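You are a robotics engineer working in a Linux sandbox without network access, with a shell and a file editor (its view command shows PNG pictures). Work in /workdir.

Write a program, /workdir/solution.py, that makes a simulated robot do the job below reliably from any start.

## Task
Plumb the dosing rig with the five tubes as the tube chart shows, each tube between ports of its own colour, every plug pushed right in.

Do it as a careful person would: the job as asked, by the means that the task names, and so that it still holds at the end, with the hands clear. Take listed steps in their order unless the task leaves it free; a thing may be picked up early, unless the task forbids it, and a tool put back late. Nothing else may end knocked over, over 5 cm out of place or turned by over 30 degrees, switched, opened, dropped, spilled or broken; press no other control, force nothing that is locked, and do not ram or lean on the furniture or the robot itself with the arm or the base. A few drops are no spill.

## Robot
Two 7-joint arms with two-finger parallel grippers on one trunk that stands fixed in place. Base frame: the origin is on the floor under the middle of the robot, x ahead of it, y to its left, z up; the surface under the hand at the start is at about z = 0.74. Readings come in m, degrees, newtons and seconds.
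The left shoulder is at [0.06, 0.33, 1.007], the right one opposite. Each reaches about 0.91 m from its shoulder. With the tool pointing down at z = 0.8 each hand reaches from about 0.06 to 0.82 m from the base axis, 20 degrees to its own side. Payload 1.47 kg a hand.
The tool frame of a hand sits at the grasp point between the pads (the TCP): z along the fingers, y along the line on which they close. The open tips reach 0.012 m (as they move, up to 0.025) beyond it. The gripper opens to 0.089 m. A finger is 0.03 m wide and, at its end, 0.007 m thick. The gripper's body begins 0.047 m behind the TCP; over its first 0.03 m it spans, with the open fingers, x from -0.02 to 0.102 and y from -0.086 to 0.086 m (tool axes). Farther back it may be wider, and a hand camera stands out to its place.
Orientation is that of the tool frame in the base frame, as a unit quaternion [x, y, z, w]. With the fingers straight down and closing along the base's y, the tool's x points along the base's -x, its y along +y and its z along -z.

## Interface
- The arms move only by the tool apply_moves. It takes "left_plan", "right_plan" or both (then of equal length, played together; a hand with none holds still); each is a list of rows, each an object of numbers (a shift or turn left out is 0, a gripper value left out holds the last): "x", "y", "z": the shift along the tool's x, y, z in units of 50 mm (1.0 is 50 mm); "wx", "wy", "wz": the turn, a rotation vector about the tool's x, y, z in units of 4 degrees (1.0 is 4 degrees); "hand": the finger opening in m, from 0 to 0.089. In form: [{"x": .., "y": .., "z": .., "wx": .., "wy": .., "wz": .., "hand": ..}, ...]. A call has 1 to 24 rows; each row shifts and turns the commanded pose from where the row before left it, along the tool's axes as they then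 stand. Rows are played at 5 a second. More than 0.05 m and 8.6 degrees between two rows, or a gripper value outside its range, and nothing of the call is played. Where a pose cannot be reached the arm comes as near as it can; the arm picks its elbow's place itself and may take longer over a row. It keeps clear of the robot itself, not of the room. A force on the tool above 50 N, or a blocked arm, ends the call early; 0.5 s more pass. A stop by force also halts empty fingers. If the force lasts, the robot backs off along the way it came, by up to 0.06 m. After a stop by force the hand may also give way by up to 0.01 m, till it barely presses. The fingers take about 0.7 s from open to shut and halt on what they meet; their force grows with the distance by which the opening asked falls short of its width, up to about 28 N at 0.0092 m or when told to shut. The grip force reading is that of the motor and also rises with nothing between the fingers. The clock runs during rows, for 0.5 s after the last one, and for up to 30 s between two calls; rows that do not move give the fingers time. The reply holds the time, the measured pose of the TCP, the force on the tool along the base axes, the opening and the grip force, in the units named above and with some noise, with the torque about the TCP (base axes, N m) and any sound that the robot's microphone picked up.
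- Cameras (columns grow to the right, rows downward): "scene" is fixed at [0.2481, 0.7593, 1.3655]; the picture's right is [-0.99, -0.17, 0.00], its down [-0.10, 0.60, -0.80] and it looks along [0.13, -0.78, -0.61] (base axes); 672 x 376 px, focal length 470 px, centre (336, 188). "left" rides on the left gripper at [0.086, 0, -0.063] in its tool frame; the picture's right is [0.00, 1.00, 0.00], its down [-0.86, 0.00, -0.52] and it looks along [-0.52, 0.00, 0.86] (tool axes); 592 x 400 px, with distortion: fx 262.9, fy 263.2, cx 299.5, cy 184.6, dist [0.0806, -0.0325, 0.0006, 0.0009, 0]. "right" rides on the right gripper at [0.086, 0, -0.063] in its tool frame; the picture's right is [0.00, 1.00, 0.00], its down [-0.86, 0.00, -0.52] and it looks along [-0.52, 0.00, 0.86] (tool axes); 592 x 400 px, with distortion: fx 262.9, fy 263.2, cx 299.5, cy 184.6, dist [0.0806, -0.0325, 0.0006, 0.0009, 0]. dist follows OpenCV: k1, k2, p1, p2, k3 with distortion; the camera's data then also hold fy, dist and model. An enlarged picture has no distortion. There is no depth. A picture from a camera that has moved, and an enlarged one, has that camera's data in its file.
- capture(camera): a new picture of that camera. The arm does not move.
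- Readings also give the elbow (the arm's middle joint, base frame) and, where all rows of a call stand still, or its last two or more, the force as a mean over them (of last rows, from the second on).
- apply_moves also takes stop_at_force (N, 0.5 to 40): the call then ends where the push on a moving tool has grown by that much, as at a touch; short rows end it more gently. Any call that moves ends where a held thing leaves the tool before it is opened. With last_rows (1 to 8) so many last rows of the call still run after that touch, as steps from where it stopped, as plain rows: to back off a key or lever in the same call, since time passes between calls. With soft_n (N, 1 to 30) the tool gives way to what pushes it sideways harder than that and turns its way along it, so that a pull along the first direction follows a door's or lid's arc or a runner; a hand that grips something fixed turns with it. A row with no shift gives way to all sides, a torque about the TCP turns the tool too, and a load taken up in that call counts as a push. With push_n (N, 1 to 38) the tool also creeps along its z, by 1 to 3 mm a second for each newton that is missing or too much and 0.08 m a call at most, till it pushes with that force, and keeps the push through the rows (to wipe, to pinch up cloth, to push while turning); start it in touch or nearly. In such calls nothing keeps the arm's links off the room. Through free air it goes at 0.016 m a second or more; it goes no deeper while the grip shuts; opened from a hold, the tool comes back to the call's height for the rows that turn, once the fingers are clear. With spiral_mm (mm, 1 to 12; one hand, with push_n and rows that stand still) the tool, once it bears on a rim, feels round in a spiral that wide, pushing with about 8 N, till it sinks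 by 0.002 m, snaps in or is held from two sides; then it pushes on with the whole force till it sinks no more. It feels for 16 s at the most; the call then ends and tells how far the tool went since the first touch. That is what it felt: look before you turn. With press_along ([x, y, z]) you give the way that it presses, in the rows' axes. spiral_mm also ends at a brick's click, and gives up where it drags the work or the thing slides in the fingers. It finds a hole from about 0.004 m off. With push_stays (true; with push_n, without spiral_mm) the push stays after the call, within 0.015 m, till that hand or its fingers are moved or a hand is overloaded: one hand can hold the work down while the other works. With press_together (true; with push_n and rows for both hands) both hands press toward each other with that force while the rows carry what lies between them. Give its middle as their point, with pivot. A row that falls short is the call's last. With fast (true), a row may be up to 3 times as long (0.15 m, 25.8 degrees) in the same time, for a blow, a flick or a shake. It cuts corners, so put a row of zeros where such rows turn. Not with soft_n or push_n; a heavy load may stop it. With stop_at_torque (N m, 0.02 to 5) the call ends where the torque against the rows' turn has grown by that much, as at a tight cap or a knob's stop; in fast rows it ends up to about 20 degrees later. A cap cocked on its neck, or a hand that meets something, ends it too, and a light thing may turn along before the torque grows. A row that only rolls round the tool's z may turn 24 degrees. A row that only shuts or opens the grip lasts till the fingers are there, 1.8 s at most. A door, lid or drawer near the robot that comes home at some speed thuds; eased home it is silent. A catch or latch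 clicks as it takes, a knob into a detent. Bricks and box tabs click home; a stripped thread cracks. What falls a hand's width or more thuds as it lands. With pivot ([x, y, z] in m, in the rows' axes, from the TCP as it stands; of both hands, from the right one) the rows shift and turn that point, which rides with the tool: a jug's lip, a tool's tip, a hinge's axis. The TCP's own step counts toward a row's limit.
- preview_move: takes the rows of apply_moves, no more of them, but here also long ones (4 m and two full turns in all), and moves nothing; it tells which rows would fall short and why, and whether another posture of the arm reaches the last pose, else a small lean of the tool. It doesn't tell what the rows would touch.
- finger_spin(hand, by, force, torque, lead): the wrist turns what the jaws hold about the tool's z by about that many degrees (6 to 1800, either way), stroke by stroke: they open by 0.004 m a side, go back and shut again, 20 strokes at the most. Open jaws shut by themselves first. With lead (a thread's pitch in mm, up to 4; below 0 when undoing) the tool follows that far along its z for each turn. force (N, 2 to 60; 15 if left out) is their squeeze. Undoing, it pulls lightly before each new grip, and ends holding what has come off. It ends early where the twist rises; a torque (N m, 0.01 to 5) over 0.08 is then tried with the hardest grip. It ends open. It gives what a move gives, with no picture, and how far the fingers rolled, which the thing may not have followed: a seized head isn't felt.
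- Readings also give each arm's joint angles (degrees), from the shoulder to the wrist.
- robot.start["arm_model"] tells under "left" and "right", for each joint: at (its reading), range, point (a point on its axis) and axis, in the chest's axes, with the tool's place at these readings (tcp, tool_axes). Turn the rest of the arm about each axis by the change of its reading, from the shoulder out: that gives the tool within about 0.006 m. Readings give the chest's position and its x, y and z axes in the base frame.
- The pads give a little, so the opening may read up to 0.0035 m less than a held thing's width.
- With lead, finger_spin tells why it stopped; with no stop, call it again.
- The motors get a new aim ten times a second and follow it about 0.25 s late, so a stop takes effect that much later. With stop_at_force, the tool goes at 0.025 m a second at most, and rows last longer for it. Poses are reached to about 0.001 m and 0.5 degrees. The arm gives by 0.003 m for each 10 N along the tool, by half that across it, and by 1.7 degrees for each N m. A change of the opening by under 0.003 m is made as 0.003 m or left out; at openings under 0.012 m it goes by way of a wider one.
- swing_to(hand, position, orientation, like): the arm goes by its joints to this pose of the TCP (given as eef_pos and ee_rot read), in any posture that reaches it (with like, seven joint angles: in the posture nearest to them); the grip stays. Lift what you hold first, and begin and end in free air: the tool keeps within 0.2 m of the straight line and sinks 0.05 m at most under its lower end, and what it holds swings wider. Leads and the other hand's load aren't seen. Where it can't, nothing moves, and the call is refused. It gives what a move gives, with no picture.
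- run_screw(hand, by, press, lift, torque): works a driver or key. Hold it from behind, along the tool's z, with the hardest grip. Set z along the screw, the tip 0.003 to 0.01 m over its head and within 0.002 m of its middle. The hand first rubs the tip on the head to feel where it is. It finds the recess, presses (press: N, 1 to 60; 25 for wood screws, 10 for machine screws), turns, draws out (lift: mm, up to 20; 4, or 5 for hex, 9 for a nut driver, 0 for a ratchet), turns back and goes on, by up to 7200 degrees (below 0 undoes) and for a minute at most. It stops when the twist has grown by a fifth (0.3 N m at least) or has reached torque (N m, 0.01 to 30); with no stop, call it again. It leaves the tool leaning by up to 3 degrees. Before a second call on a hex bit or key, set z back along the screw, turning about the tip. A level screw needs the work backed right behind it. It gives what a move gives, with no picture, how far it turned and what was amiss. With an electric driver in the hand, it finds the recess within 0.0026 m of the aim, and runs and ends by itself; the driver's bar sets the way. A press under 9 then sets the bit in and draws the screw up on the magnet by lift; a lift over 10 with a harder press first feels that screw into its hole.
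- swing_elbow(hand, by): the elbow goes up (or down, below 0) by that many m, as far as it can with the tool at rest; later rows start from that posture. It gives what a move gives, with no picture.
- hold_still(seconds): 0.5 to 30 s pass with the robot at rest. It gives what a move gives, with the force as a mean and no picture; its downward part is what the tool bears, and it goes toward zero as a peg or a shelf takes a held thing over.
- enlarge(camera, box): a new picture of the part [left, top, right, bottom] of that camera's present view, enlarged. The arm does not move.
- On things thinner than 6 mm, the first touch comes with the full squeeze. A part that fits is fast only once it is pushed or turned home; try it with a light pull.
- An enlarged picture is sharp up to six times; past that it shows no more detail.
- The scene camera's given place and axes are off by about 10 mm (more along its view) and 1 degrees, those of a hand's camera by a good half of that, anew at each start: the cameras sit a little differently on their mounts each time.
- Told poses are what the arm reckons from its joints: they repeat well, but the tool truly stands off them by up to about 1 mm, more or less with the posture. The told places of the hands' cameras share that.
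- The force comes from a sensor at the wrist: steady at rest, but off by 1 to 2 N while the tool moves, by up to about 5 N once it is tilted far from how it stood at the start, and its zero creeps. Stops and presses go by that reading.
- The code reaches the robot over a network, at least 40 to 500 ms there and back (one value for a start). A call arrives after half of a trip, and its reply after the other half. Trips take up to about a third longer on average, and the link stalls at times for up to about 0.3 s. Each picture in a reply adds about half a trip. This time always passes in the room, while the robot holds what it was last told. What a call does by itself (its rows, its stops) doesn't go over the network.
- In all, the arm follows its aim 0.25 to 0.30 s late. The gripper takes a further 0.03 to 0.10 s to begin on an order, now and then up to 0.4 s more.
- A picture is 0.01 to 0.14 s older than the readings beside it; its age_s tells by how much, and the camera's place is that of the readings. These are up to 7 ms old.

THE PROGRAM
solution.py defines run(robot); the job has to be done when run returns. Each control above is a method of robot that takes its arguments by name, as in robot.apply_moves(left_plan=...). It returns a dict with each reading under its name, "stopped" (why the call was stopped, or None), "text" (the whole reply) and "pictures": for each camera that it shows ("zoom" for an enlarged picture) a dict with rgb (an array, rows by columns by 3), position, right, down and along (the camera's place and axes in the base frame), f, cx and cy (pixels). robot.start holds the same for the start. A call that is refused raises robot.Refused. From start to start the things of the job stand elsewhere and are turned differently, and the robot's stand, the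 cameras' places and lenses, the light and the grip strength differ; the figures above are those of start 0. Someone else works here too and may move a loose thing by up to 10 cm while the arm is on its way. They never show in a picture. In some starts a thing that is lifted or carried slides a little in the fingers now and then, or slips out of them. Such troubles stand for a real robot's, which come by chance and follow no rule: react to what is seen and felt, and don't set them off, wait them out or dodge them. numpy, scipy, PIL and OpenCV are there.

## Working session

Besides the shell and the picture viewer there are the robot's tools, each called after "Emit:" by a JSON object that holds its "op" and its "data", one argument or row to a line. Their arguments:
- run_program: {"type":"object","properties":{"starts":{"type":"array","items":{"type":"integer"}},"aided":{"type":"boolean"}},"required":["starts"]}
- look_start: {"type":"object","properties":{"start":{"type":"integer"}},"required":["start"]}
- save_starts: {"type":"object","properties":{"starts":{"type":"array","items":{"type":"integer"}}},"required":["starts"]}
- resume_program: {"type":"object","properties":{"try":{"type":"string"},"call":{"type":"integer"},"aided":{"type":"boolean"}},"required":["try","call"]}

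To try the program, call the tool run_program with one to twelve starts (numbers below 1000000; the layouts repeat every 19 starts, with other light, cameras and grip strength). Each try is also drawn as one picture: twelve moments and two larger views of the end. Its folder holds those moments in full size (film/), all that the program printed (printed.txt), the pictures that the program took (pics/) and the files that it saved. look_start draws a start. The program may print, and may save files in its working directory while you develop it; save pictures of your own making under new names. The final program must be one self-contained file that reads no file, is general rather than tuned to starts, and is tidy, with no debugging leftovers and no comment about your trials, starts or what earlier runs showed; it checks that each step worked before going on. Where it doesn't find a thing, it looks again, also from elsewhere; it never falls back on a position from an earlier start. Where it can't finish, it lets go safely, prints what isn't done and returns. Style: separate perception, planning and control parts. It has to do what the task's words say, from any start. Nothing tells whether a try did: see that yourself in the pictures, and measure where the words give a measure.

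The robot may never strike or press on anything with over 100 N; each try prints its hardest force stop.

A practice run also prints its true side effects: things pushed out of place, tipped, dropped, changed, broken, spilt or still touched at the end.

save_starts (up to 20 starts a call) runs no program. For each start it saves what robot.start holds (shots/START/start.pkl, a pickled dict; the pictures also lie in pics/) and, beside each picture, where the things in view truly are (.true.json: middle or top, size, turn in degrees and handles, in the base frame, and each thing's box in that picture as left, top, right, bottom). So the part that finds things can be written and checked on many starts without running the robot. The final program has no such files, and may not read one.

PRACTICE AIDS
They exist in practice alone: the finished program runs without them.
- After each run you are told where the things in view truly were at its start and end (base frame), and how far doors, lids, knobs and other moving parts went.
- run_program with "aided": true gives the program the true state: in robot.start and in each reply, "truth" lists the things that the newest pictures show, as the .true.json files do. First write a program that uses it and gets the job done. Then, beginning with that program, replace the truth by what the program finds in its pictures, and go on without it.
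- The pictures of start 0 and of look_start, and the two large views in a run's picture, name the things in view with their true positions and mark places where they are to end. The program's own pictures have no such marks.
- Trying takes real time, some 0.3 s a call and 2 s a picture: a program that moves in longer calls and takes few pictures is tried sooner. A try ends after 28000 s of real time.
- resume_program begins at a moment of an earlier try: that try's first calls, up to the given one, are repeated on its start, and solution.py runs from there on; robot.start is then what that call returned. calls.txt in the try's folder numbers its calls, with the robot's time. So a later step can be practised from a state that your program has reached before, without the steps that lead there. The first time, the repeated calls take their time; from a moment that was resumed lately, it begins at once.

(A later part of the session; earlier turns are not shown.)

Emit:
{"op": "run_program", "data": {
  "starts": [1012,7041,7033,7070,7034,7040,7020,7012,7061,7007,7028,7098]
}}

```text
start 1012: the program ran to its end; ended at 1086 s after 582 calls; force stops 0; side effects: none; picture: runs/043_start1012/film.png
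truly, at the start (base frame, m): green tube middle [0.381, 0.11, 0.743]; green tube plug middle [0.374, 0.267, 0.747], turned -178.0 degrees; green tube plug middle [0.389, -0.047, 0.747], turned 3.0 degrees; blue tube middle [0.438, 0.012, 0.743]; blue tube plug middle [0.443, 0.169, 0.747], turned 175.0 degrees; blue tube plug middle [0.434, -0.145, 0.747], turned 3.0 degrees; green tube middle [0.485, 0.149, 0.743]; green tube plug middle [0.498, 0.305, 0.747], turned 175.0 degrees; green tube plug middle [0.474, -0.008, 0.747], turned -4.0 degrees; blue tube middle [0.528, -0.02, 0.743]; blue tube plug middle [0.521, 0.137, 0.747], turned 179.0 degrees; blue tube plug middle [0.536, -0.177, 0.747], turned 7.0 degrees; yellow tube middle [0.549, 0.047, 0.743]; yellow tube plug middle [0.538, 0.204, 0.747], turned 177.0 degrees; yellow tube plug middle [0.56, -0.11, 0.747], turned 8.0 degrees; red carpet specimen middle [0.505, -0.48, 0.757], turned -88.0 degrees
truly, at the end (base frame, m): green tube middle [0.637, -0.033, 0.883]; green tube plug middle [0.628, 0.024, 0.806], turned -32.0 degrees; green tube plug middle [0.641, -0.075, 0.79], turned 166.0 degrees; blue tube middle [0.64, -0.078, 0.881]; blue tube plug middle [0.628, -0.018, 0.806], turned -27.0 degrees; blue tube plug middle [0.642, -0.115, 0.79], turned 141.0 degrees; green tube middle [0.634, 0.187, 0.89]; green tube plug middle [0.629, 0.255, 0.816], turned 14.0 degrees; green tube plug middle [0.628, 0.108, 0.806], turned -136.0 degrees; blue tube middle [0.634, 0.121, 0.895]; blue tube plug middle [0.629, 0.18, 0.816], turned -12.0 degrees; blue tube plug middle [0.628, 0.066, 0.806], turned -143.0 degrees; yellow tube middle [0.636, -0.178, 0.89]; yellow tube plug middle [0.642, -0.155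, 0.79], turned 25.0 degrees; yellow tube plug middle [0.634, -0.245, 0.83], turned -128.0 degrees
all ten plugs are home

start 7041: the program ran to its end; ended at 1068 s after 567 calls; force stops 0; side effects: none; picture: runs/043_start7041/film.png
truly, at the start (base frame, m): green tube middle [0.395, 0.121, 0.743]; green tube plug middle [0.413, 0.277, 0.747], turned 173.0 degrees; green tube plug middle [0.379, -0.035, 0.747], turned -6.0 degrees; blue tube middle [0.401, 0.027, 0.743]; blue tube plug middle [0.414, 0.184, 0.747], turned 170.0 degrees; blue tube plug middle [0.388, -0.129, 0.747], turned 2.0 degrees; green tube middle [0.452, 0.112, 0.743]; green tube plug middle [0.45, 0.269, 0.747], turned -180.0 degrees; green tube plug middle [0.455, -0.045, 0.747], turned 2.0 degrees; blue tube middle [0.515, 0.007, 0.743]; blue tube plug middle [0.486, 0.161, 0.747], turned -173.0 degrees; blue tube plug middle [0.544, -0.147, 0.747], turned 15.0 degrees; yellow tube middle [0.536, 0.195, 0.743]; yellow tube plug middle [0.514, 0.351, 0.747], turned -179.0 degrees; yellow tube plug middle [0.558, 0.04, 0.747], turned 12.0 degrees; tube chart middle [0.891, -0.003, 0.873], turned -95.0 degrees
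truly, at the end (base frame, m): green tube middle [0.63, 0.226, 0.89]; green tube plug middle [0.63, 0.305, 0.816], turned -25.0 degrees; green tube plug middle [0.628, 0.158, 0.806], turned 105.0 degrees; blue tube middle [0.632, 0.175, 0.894]; blue tube plug middle [0.629, 0.23, 0.816], turned 61.0 degrees; blue tube plug middle [0.628, 0.116, 0.806], turned -169.0 degrees; green tube middle [0.637, 0.017, 0.883]; green tube plug middle [0.628, 0.074, 0.806], turned -37.0 degrees; green tube plug middle [0.642, -0.025, 0.79], turned 153.0 degrees; blue tube middle [0.639, -0.028, 0.881]; blue tube plug middle [0.628, 0.032, 0.806], turned -19.0 degrees; blue tube plug middle [0.642, -0.065, 0.79], turned 143.0 degrees; yellow tube middle [0.647, -0.143, 0.893]; yellow tube plug middle [0.642, -0.105, 0.79], turned -15.0 degrees; yellow tube plug middle [0.634, -0.195, 0.83], turned 140.0 degrees
all ten plugs are home

start 7033: the program ran to its end; ended at 1188 s after 591 calls; force stops 0; side effects: none; picture: runs/043_start7033/film.png
truly, at the start (base frame, m): green tube middle [0.387, 0.109, 0.743]; green tube plug middle [0.379, 0.266, 0.747], turned -177.0 degrees; green tube plug middle [0.397, -0.048, 0.747], turned 4.0 degrees; blue tube middle [0.415, -0.008, 0.743]; blue tube plug middle [0.433, 0.148, 0.747], turned 169.0 degrees; blue tube plug middle [0.398, -0.164, 0.747], turned 0.0 degrees; green tube middle [0.469, 0.178, 0.743]; green tube plug middle [0.49, 0.334, 0.747], turned 172.0 degrees; green tube plug middle [0.451, 0.022, 0.747], turned -6.0 degrees; blue tube middle [0.522, -0.156, 0.743]; blue tube plug middle [0.516, 0.0, 0.747], turned 179.0 degrees; blue tube plug middle [0.528, -0.313, 0.747], turned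 8.0 degrees; yellow tube middle [0.551, 0.155, 0.743]; yellow tube plug middle [0.552, 0.312, 0.747], turned 173.0 degrees; yellow tube plug middle [0.549, -0.002, 0.747], turned 4.0 degrees; white felt pad middle [0.58, -0.48, 0.755], turned -87.0 degrees
truly, at the end (base frame, m): green tube middle [0.641, -0.018, 0.881]; green tube plug middle [0.628, 0.024, 0.806], turned 62.0 degrees; green tube plug middle [0.642, -0.075, 0.79], turned -145.0 degrees; blue tube middle [0.635, 0.126, 0.894]; blue tube plug middle [0.629, 0.18, 0.816], turned 62.0 degrees; blue tube plug middle [0.628, 0.066, 0.806], turned -144.0 degrees; green tube middle [0.631, 0.177, 0.89]; green tube plug middle [0.63, 0.255, 0.816], turned -26.0 degrees; green tube plug middle [0.628, 0.108, 0.806], turned 101.0 degrees; blue tube middle [0.641, -0.065, 0.883]; blue tube plug middle [0.628, -0.018, 0.806], turned 47.0 degrees; blue tube plug middle [0.642, -0.115, 0.79], turned -142.0 degrees; yellow tube middle [0.643, -0.18, 0.89]; yellow tube plug middle [0.642, -0.155, 0.79], turned 24.0 degrees; yellow tube plug middle [0.634, -0.245, 0.83], turned -177.0 degrees
all ten plugs are home

start 7070: the program ran to its end; ended at 1283 s after 587 calls; force stops 0; side effects: none; picture: runs/043_start7070/film.png
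truly, at the start (base frame, m): green tube middle [0.281, 0.056, 0.743]; green tube plug middle [0.218, 0.199, 0.747], turned -151.0 degrees; green tube plug middle [0.326, -0.094, 0.747], turned 13.0 degrees; blue tube middle [0.275, -0.098, 0.743]; blue tube plug middle [0.265, 0.059, 0.747], turned 178.0 degrees; blue tube plug middle [0.285, -0.255, 0.747], turned 11.0 degrees; green tube middle [0.257, 0.105, 0.745]; green tube plug middle [0.339, 0.238, 0.747], turned -38.0 degrees; blue tube middle [0.363, 0.034, 0.743]; blue tube plug middle [0.345, 0.19, 0.747], turned -179.0 degrees; blue tube plug middle [0.382, -0.122, 0.747], turned 17.0 degrees; yellow tube middle [0.402, 0.139, 0.743]; yellow tube plug middle [0.421, 0.295, 0.747], turned 153.0 degrees; yellow tube plug middle [0.389, -0.017, 0.747], turned 5.0 degrees; purple carpet specimen middle [0.36, 0.525, 0.745], turned -92.0 degrees; tube chart middle [0.69, 0.148, 0.873], turned -80.0 degrees
truly, at the end (base frame, m): green tube middle [0.481, 0.227, 0.891]; green tube plug middle [0.48, 0.305, 0.816], turned -59.0 degrees; green tube plug middle [0.477, 0.158, 0.806], turned 172.0 degrees; blue tube middle [0.495, -0.012, 0.882]; blue tube plug middle [0.478, 0.032, 0.806], turned 62.0 degrees; blue tube plug middle [0.492, -0.065, 0.79], turned -147.0 degrees; green tube middle [0.486, 0.027, 0.882]; green tube plug middle [0.477, 0.074, 0.806], turned 101.0 degrees; green tube plug middle [0.492, -0.025, 0.79], turned 180.0 degrees; blue tube middle [0.485, 0.174, 0.895]; blue tube plug middle [0.48, 0.23, 0.816], turned -12.0 degrees; blue tube plug middle [0.478, 0.116, 0.806], turned -136.0 degrees; yellow tube middle [0.491, -0.13, 0.891]; yellow tube plug middle [0.491, -0.105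, 0.79], turned -12.0 degrees; yellow tube plug middle [0.484, -0.195, 0.83], turned -125.0 degrees; pressure bar middle [0.28, -0.595, 0.754], turned -88.0 degrees
setback: the right arm fell short
all ten plugs are home

start 7034: the program ran to its end; ended at 1047 s after 569 calls; force stops 0; side effects: none; picture: runs/043_start7034/film.png
truly, at the start (base frame, m): green tube middle [0.238, 0.124, 0.743]; green tube plug middle [0.263, 0.279, 0.747], turned 170.0 degrees; green tube plug middle [0.215, -0.031, 0.747], turned -8.0 degrees; blue tube middle [0.266, 0.009, 0.743]; blue tube plug middle [0.259, 0.165, 0.747], turned 178.0 degrees; blue tube plug middle [0.274, -0.148, 0.747], turned 9.0 degrees; green tube middle [0.302, 0.214, 0.743]; green tube plug middle [0.309, 0.37, 0.747], turned 177.0 degrees; green tube plug middle [0.297, 0.057, 0.747], turned -1.0 degrees; blue tube middle [0.361, -0.02, 0.743]; blue tube plug middle [0.366, 0.137, 0.747], turned 175.0 degrees; blue tube plug middle [0.357, -0.177, 0.747], turned 3.0 degrees; yellow tube middle [0.427, 0.069, 0.743]; yellow tube plug middle [0.423, 0.226, 0.747], turned 175.0 degrees; yellow tube plug middle [0.432, -0.087, 0.747], turned 6.0 degrees; tube chart middle [0.722, 0.167, 0.873], turned -86.0 degrees
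truly, at the end (base frame, m): green tube middle [0.485, 0.026, 0.883]; green tube plug middle [0.477, 0.074, 0.806], turned 57.0 degrees; green tube plug middle [0.492, -0.025, 0.79], turned -151.0 degrees; blue tube middle [0.488, 0.175, 0.894]; blue tube plug middle [0.48, 0.23, 0.816], turned 31.0 degrees; blue tube plug middle [0.478, 0.116, 0.806], turned -145.0 degrees; green tube middle [0.484, 0.227, 0.89]; green tube plug middle [0.48, 0.305, 0.816], turned -39.0 degrees; green tube plug middle [0.478, 0.158, 0.806], turned 160.0 degrees; blue tube middle [0.493, -0.027, 0.881]; blue tube plug middle [0.478, 0.032, 0.806], turned -35.0 degrees; blue tube plug middle [0.492, -0.065, 0.79], turned 146.0 degrees; yellow tube middle [0.481, -0.13, 0.889]; yellow tube plug middle [0.492, -0.105, 0.79], turned 95.0 degrees; yellow tube plug middle [0.484, -0.195, 0.83], turned -166.0 degrees; pressure bar middle [0.28, -0.595, 0.754], turned -88.0 degrees
all ten plugs are home

start 7040: the program ran to its end; ended at 1180 s after 614 calls; force stops 0; side effects: none; picture: runs/043_start7040/film.png
truly, at the start (base frame, m): green tube middle [0.324, 0.116, 0.743]; green tube plug middle [0.314, 0.272, 0.747], turned -176.0 degrees; green tube plug middle [0.337, -0.041, 0.747], turned 5.0 degrees; blue tube middle [0.374, -0.032, 0.743]; blue tube plug middle [0.382, 0.125, 0.747], turned 172.0 degrees; blue tube plug middle [0.366, -0.189, 0.747], turned 4.0 degrees; green tube middle [0.403, 0.159, 0.743]; green tube plug middle [0.407, 0.316, 0.747], turned 178.0 degrees; green tube plug middle [0.402, 0.002, 0.747], turned 0.0 degrees; blue tube middle [0.452, 0.023, 0.743]; blue tube plug middle [0.435, 0.179, 0.747], turned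 -178.0 degrees; blue tube plug middle [0.47, -0.133, 0.747], turned 12.0 degrees; yellow tube middle [0.494, 0.186, 0.743]; yellow tube plug middle [0.517, 0.341, 0.747], turned 164.0 degrees; yellow tube plug middle [0.471, 0.031, 0.747], turned -4.0 degrees; purple carpet specimen middle [0.46, 0.525, 0.745], turned -92.0 degrees
truly, at the end (base frame, m): green tube middle [0.592, 0.031, 0.881]; green tube plug middle [0.578, 0.074, 0.806], turned 59.0 degrees; green tube plug middle [0.592, -0.025, 0.79], turned -148.0 degrees; blue tube middle [0.586, -0.029, 0.881]; blue tube plug middle [0.578, 0.032, 0.806], turned -30.0 degrees; blue tube plug middle [0.592, -0.065, 0.79], turned 121.0 degrees; green tube middle [0.58, 0.236, 0.89]; green tube plug middle [0.579, 0.305, 0.816], turned 40.0 degrees; green tube plug middle [0.578, 0.158, 0.806], turned -160.0 degrees; blue tube middle [0.584, 0.175, 0.895]; blue tube plug middle [0.58, 0.23, 0.816], turned 34.0 degrees; blue tube plug middle [0.578, 0.116, 0.806], turned -127.0 degrees; yellow tube middle [0.595, -0.128, 0.889]; yellow tube plug middle [0.592, -0.105, 0.79], turned -4.0 degrees; yellow tube plug middle [0.584, -0.195, 0.83], turned -164.0 degrees; hold-down frame middle [0.363, 0.54, 0.744], turned -89.0 degrees
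setback: the plug slipped out of the fingers
all ten plugs are home

start 7020: the program ran to its end; ended at 1162 s after 580 calls; force stops 0; side effects: none; picture: runs/043_start7020/film.png
truly, at the start (base frame, m): green tube middle [0.414, 0.028, 0.744]; green tube plug middle [0.39, 0.182, 0.747], turned -176.0 degrees; green tube plug middle [0.461, -0.122, 0.747], turned 20.0 degrees; blue tube middle [0.422, -0.078, 0.744]; blue tube plug middle [0.453, 0.071, 0.752], turned 66.0 degrees; blue tube plug middle [0.446, -0.23, 0.747], turned -162.0 degrees; green tube middle [0.452, 0.12, 0.743]; green tube plug middle [0.429, 0.275, 0.747], turned 179.0 degrees; green tube plug middle [0.476, -0.035, 0.747], turned 18.0 degrees; blue tube middle [0.497, -0.045, 0.743]; blue tube plug middle [0.501, 0.112, 0.747], turned 174.0 degrees; blue tube plug middle [0.494, -0.202, 0.747], turned 5.0 degrees; yellow tube middle [0.551, 0.143, 0.743]; yellow tube plug middle [0.56, 0.3, 0.747], turned 170.0 degrees; yellow tube plug middle [0.542, -0.014, 0.747], turned 1.0 degrees; red carpet specimen middle [0.505, -0.43, 0.757], turned -88.0 degrees
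truly, at the end (base frame, m): green tube middle [0.633, 0.235, 0.891]; green tube plug middle [0.63, 0.305, 0.816], turned -33.0 degrees; green tube plug middle [0.628, 0.158, 0.806], turned -100.0 degrees; blue tube middle [0.632, 0.173, 0.895]; blue tube plug middle [0.63, 0.23, 0.816], turned 6.0 degrees; blue tube plug middle [0.628, 0.116, 0.806], turned -140.0 degrees; green tube middle [0.637, 0.018, 0.883]; green tube plug middle [0.628, 0.074, 0.806], turned -14.0 degrees; green tube plug middle [0.641, -0.025, 0.79], turned 148.0 degrees; blue tube middle [0.638, -0.029, 0.881]; blue tube plug middle [0.628, 0.032, 0.806], turned -30.0 degrees; blue tube plug middle [0.642, -0.065, 0.79], turned 118.0 degrees; yellow tube middle [0.641, -0.13, 0.89]; yellow tube plug middle [0.642, -0.105, 0.79], turned 11.0 degrees; yellow tube plug middle [0.634, -0.195, 0.83], turned -167.0 degrees
all ten plugs are home

start 7012: the program ran to its end; ended at 1249 s after 569 calls; force stops 0; side effects: none; picture: runs/043_start7012/film.png
truly, at the start (base frame, m): green tube middle [0.297, -0.027, 0.743]; green tube plug middle [0.314, 0.13, 0.748], turned 168.0 degrees; green tube plug middle [0.28, -0.183, 0.748], turned -2.0 degrees; blue tube middle [0.391, -0.12, 0.745]; blue tube plug middle [0.316, 0.017, 0.747], turned 26.0 degrees; blue tube plug middle [0.459, -0.261, 0.748], turned -156.0 degrees; green tube middle [0.366, 0.033, 0.745]; green tube plug middle [0.39, 0.188, 0.747], turned -9.0 degrees; green tube plug middle [0.334, -0.121, 0.748], turned -175.0 degrees; blue tube middle [0.379, -0.194, 0.743]; blue tube plug middle [0.424, -0.044, 0.747], turned 160.0 degrees; blue tube plug middle [0.35, -0.349, 0.747],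 turned -8.0 degrees; yellow tube middle [0.361, -0.081, 0.749]; yellow tube plug middle [0.423, 0.063, 0.747], turned 157.0 degrees; yellow tube plug middle [0.315, -0.231, 0.747], turned -17.0 degrees; tube chart middle [0.736, 0.0, 0.873], turned -101.0 degrees
truly, at the end (base frame, m): green tube middle [0.535, 0.087, 0.89]; green tube plug middle [0.53, 0.155, 0.816], turned 33.0 degrees; green tube plug middle [0.528, 0.008, 0.806], turned -140.0 degrees; blue tube middle [0.534, 0.024, 0.895]; blue tube plug middle [0.53, 0.08, 0.816], turned 27.0 degrees; blue tube plug middle [0.528, -0.034, 0.807], turned -179.0 degrees; green tube middle [0.539, -0.132, 0.883]; green tube plug middle [0.528, -0.076, 0.806], turned -28.0 degrees; green tube plug middle [0.542, -0.175, 0.79], turned 154.0 degrees; blue tube middle [0.533, -0.179, 0.881]; blue tube plug middle [0.528, -0.118, 0.806], turned -32.0 degrees; blue tube plug middle [0.542, -0.215, 0.79], turned 102.0 degrees; yellow tube middle [0.542, -0.279, 0.89]; yellow tube plug middle [0.542, -0.255, 0.79], turned -1.0 degrees; yellow tube plug middle [0.534, -0.345, 0.83], turned -160.0 degrees; pressure bar middle [0.33, -0.745, 0.754], turned -88.0 degrees
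a view was left out: no free route for the right arm
a view was left out: no free route for the right arm
a view was left out: no free route for the right arm
a view was left out: no free route for the right arm
a view was left out: no free route for the right arm
all ten plugs are home

start 7061: the program ran to its end; ended at 1952 s after 809 calls; force stops 0; side effects: none; picture: runs/043_start7061/film.png
truly, at the start (base frame, m): green tube middle [0.239, 0.269, 0.743]; green tube plug middle [0.251, 0.426, 0.747], turned 176.0 degrees; green tube plug middle [0.23, 0.112, 0.747], turned -3.0 degrees; blue tube middle [0.312, -0.059, 0.743]; blue tube plug middle [0.282, 0.095, 0.747], turned -163.0 degrees; blue tube plug middle [0.318, -0.215, 0.747], turned -2.0 degrees; green tube middle [0.343, 0.163, 0.743]; green tube plug middle [0.348, 0.32, 0.747], turned 177.0 degrees; green tube plug middle [0.335, 0.006, 0.747], turned -5.0 degrees; blue tube middle [0.357, 0.068, 0.743]; blue tube plug middle [0.36, 0.225, 0.747], turned 174.0 degrees; blue tube plug middle [0.354, -0.089, 0.747], turned 6.0 degrees; yellow tube middle [0.39, 0.205, 0.743]; yellow tube plug middle [0.383, 0.362, 0.747], turned 176.0 degrees; yellow tube plug middle [0.398, 0.048, 0.747], turned 7.0 degrees; tube chart middle [0.697, 0.011, 0.873], turned -97.0 degrees
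truly, at the end (base frame, m): green tube middle [0.488, 0.08, 0.882]; green tube plug middle [0.477, 0.124, 0.806], turned 63.0 degrees; green tube plug middle [0.492, 0.025, 0.79], turned -150.0 degrees; blue tube middle [0.486, 0.226, 0.894]; blue tube plug middle [0.479, 0.28, 0.816], turned 62.0 degrees; blue tube plug middle [0.478, 0.166, 0.806], turned -139.0 degrees; green tube middle [0.485, 0.288, 0.89]; green tube plug middle [0.48, 0.355, 0.816], turned 40.0 degrees; green tube plug middle [0.478, 0.208, 0.806], turned -125.0 degrees; blue tube middle [0.497, 0.04, 0.881]; blue tube plug middle [0.478, 0.082, 0.806], turned 83.0 degrees; blue tube plug middle [0.492, -0.015, 0.79], turned -138.0 degrees; yellow tube middle [0.495, -0.081, 0.89]; yellow tube plug middle [0.492, -0.055, 0.79], turned 52.0 degrees; yellow tube plug middle [0.484, -0.145, 0.83], turned 180.0 degrees; hold-down frame middle [0.263, 0.59, 0.744], turned -89.0 degrees
setback: the fingers did not get down beside the blue plug
setback: the fingers did not get down beside the blue plug
setback: the fingers did not get down beside the blue plug
setback: the fingers did not get down beside the blue plug
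all ten plugs are home

start 7007: the program ran to its end; ended at 1132 s after 599 calls; force stops 0; side effects: none; picture: runs/043_start7007/film.png
truly, at the start (base frame, m): green tube middle [0.306, 0.008, 0.743]; green tube plug middle [0.34, 0.162, 0.747], turned 165.0 degrees; green tube plug middle [0.277, -0.146, 0.747], turned -11.0 degrees; blue tube middle [0.432, -0.003, 0.743]; blue tube plug middle [0.421, 0.153, 0.747], turned 177.0 degrees; blue tube plug middle [0.443, -0.16, 0.747], turned 8.0 degrees; green tube middle [0.389, 0.099, 0.743]; green tube plug middle [0.405, 0.255, 0.747], turned 173.0 degrees; green tube plug middle [0.374, -0.057, 0.747], turned -4.0 degrees; blue tube middle [0.352, -0.075, 0.743]; blue tube plug middle [0.357, 0.082, 0.747], turned 175.0 degrees; blue tube plug middle [0.364, -0.231, 0.747], turned 7.0 degrees; yellow tube middle [0.447, 0.083, 0.745]; yellow tube plug middle [0.461, 0.239, 0.747], turned -5.0 degrees; yellow tube plug middle [0.42, -0.072, 0.748], turned -177.0 degrees; tube chart middle [0.75, 0.036, 0.873], turned -79.0 degrees
truly, at the end (base frame, m): green tube middle [0.537, 0.187, 0.889]; green tube plug middle [0.53, 0.255, 0.816], turned 46.0 degrees; green tube plug middle [0.528, 0.108, 0.806], turned -136.0 degrees; blue tube middle [0.538, -0.062, 0.882]; blue tube plug middle [0.527, -0.018, 0.806], turned 101.0 degrees; blue tube plug middle [0.542, -0.115, 0.79], turned -161.0 degrees; green tube middle [0.539, -0.033, 0.882]; green tube plug middle [0.528, 0.024, 0.806], turned -40.0 degrees; green tube plug middle [0.542, -0.075, 0.79], turned 133.0 degrees; blue tube middle [0.533, 0.126, 0.894]; blue tube plug middle [0.53, 0.18, 0.816], turned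 62.0 degrees; blue tube plug middle [0.528, 0.066, 0.806], turned -163.0 degrees; yellow tube middle [0.546, -0.181, 0.89]; yellow tube plug middle [0.542, -0.154, 0.79], turned 8.0 degrees; yellow tube plug middle [0.534, -0.245, 0.83], turned -178.0 degrees; pressure bar middle [0.33, -0.645, 0.754], turned -88.0 degrees
setback: the right hand cannot line up with the green plug
all ten plugs are home

start 7028: the program ran to its end; ended at 1131 s after 559 calls; force stops 0; side effects: none; picture: runs/043_start7028/film.png
truly, at the start (base frame, m): green tube middle [0.262, 0.039, 0.743]; green tube plug middle [0.278, 0.195, 0.747], turned 174.0 degrees; green tube plug middle [0.248, -0.117, 0.747], turned -5.0 degrees; blue tube middle [0.281, -0.09, 0.743]; blue tube plug middle [0.291, 0.066, 0.747], turned 172.0 degrees; blue tube plug middle [0.272, -0.247, 0.747], turned 2.0 degrees; green tube middle [0.333, 0.118, 0.743]; green tube plug middle [0.367, 0.271, 0.747], turned 167.0 degrees; green tube plug middle [0.301, -0.036, 0.747], turned -11.0 degrees; blue tube middle [0.367, -0.042, 0.744]; blue tube plug middle [0.393, 0.112, 0.747], turned -17.0 degrees; blue tube plug middle [0.366, -0.198, 0.747], turned -175.0 degrees; yellow tube middle [0.402, 0.112, 0.743]; yellow tube plug middle [0.432, 0.266, 0.747], turned 169.0 degrees; yellow tube plug middle [0.374, -0.042, 0.747], turned -10.0 degrees; tube chart middle [0.697, -0.178, 0.873], turned -95.0 degrees
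truly, at the end (base frame, m): green tube middle [0.48, 0.137, 0.89]; green tube plug middle [0.479, 0.205, 0.816], turned 77.0 degrees; green tube plug middle [0.478, 0.058, 0.806], turned -165.0 degrees; blue tube middle [0.49, -0.126, 0.882]; blue tube plug middle [0.478, -0.068, 0.806], turned -27.0 degrees; blue tube plug middle [0.492, -0.165, 0.79], turned -163.0 degrees; green tube middle [0.49, -0.083, 0.882]; green tube plug middle [0.478, -0.026, 0.806], turned -10.0 degrees; green tube plug middle [0.492, -0.125, 0.79], turned 130.0 degrees; blue tube middle [0.486, 0.077, 0.893]; blue tube plug middle [0.48, 0.13, 0.816], turned 98.0 degrees; blue tube plug middle [0.478, 0.016, 0.806], turned -171.0 degrees; yellow tube middle [0.489, -0.228, 0.89]; yellow tube plug middle [0.492, -0.205, 0.79], turned -4.0 degrees; yellow tube plug middle [0.484, -0.295, 0.83], turned -125.0 degrees; rubbing finger middle [0.35, 0.67, 0.778], turned -90.0 degrees
setback: no free route for the left arm
all ten plugs are home

start 7098: the program ran to its end; ended at 1111 s after 576 calls; force stops 0; side effects: none; picture: runs/043_start7098/film.png
truly, at the start (base frame, m): green tube middle [0.395, 0.121, 0.743]; green tube plug middle [0.413, 0.277, 0.747], turned 173.0 degrees; green tube plug middle [0.379, -0.035, 0.747], turned -6.0 degrees; blue tube middle [0.401, 0.027, 0.743]; blue tube plug middle [0.414, 0.184, 0.747], turned 170.0 degrees; blue tube plug middle [0.388, -0.129, 0.747], turned 2.0 degrees; green tube middle [0.452, 0.112, 0.743]; green tube plug middle [0.45, 0.269, 0.747], turned -180.0 degrees; green tube plug middle [0.455, -0.045, 0.747], turned 2.0 degrees; blue tube middle [0.515, 0.007, 0.743]; blue tube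 plug middle [0.486, 0.161, 0.747], turned -173.0 degrees; blue tube plug middle [0.544, -0.147, 0.747], turned 15.0 degrees; yellow tube middle [0.536, 0.195, 0.743]; yellow tube plug middle [0.514, 0.351, 0.747], turned -179.0 degrees; yellow tube plug middle [0.558, 0.04, 0.747], turned 12.0 degrees
truly, at the end (base frame, m): green tube middle [0.63, 0.228, 0.89]; green tube plug middle [0.63, 0.305, 0.816], turned -21.0 degrees; green tube plug middle [0.628, 0.158, 0.806], turned 98.0 degrees; blue tube middle [0.632, 0.174, 0.894]; blue tube plug middle [0.63, 0.23, 0.816], turned 45.0 degrees; blue tube plug middle [0.628, 0.116, 0.806], turned -173.0 degrees; green tube middle [0.637, 0.018, 0.883]; green tube plug middle [0.628, 0.074, 0.806], turned -17.0 degrees; green tube plug middle [0.641, -0.025, 0.79], turned 140.0 degrees; blue tube middle [0.641, -0.014, 0.882]; blue tube plug middle [0.628, 0.032, 0.806], turned 55.0 degrees; blue tube plug middle [0.642, -0.065, 0.79], turned -146.0 degrees; yellow tube middle [0.641, -0.129, 0.89]; yellow tube plug middle [0.642, -0.105, 0.79], turned 15.0 degrees; yellow tube plug middle [0.634, -0.195, 0.83], turned -157.0 degrees
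all ten plugs are home
```

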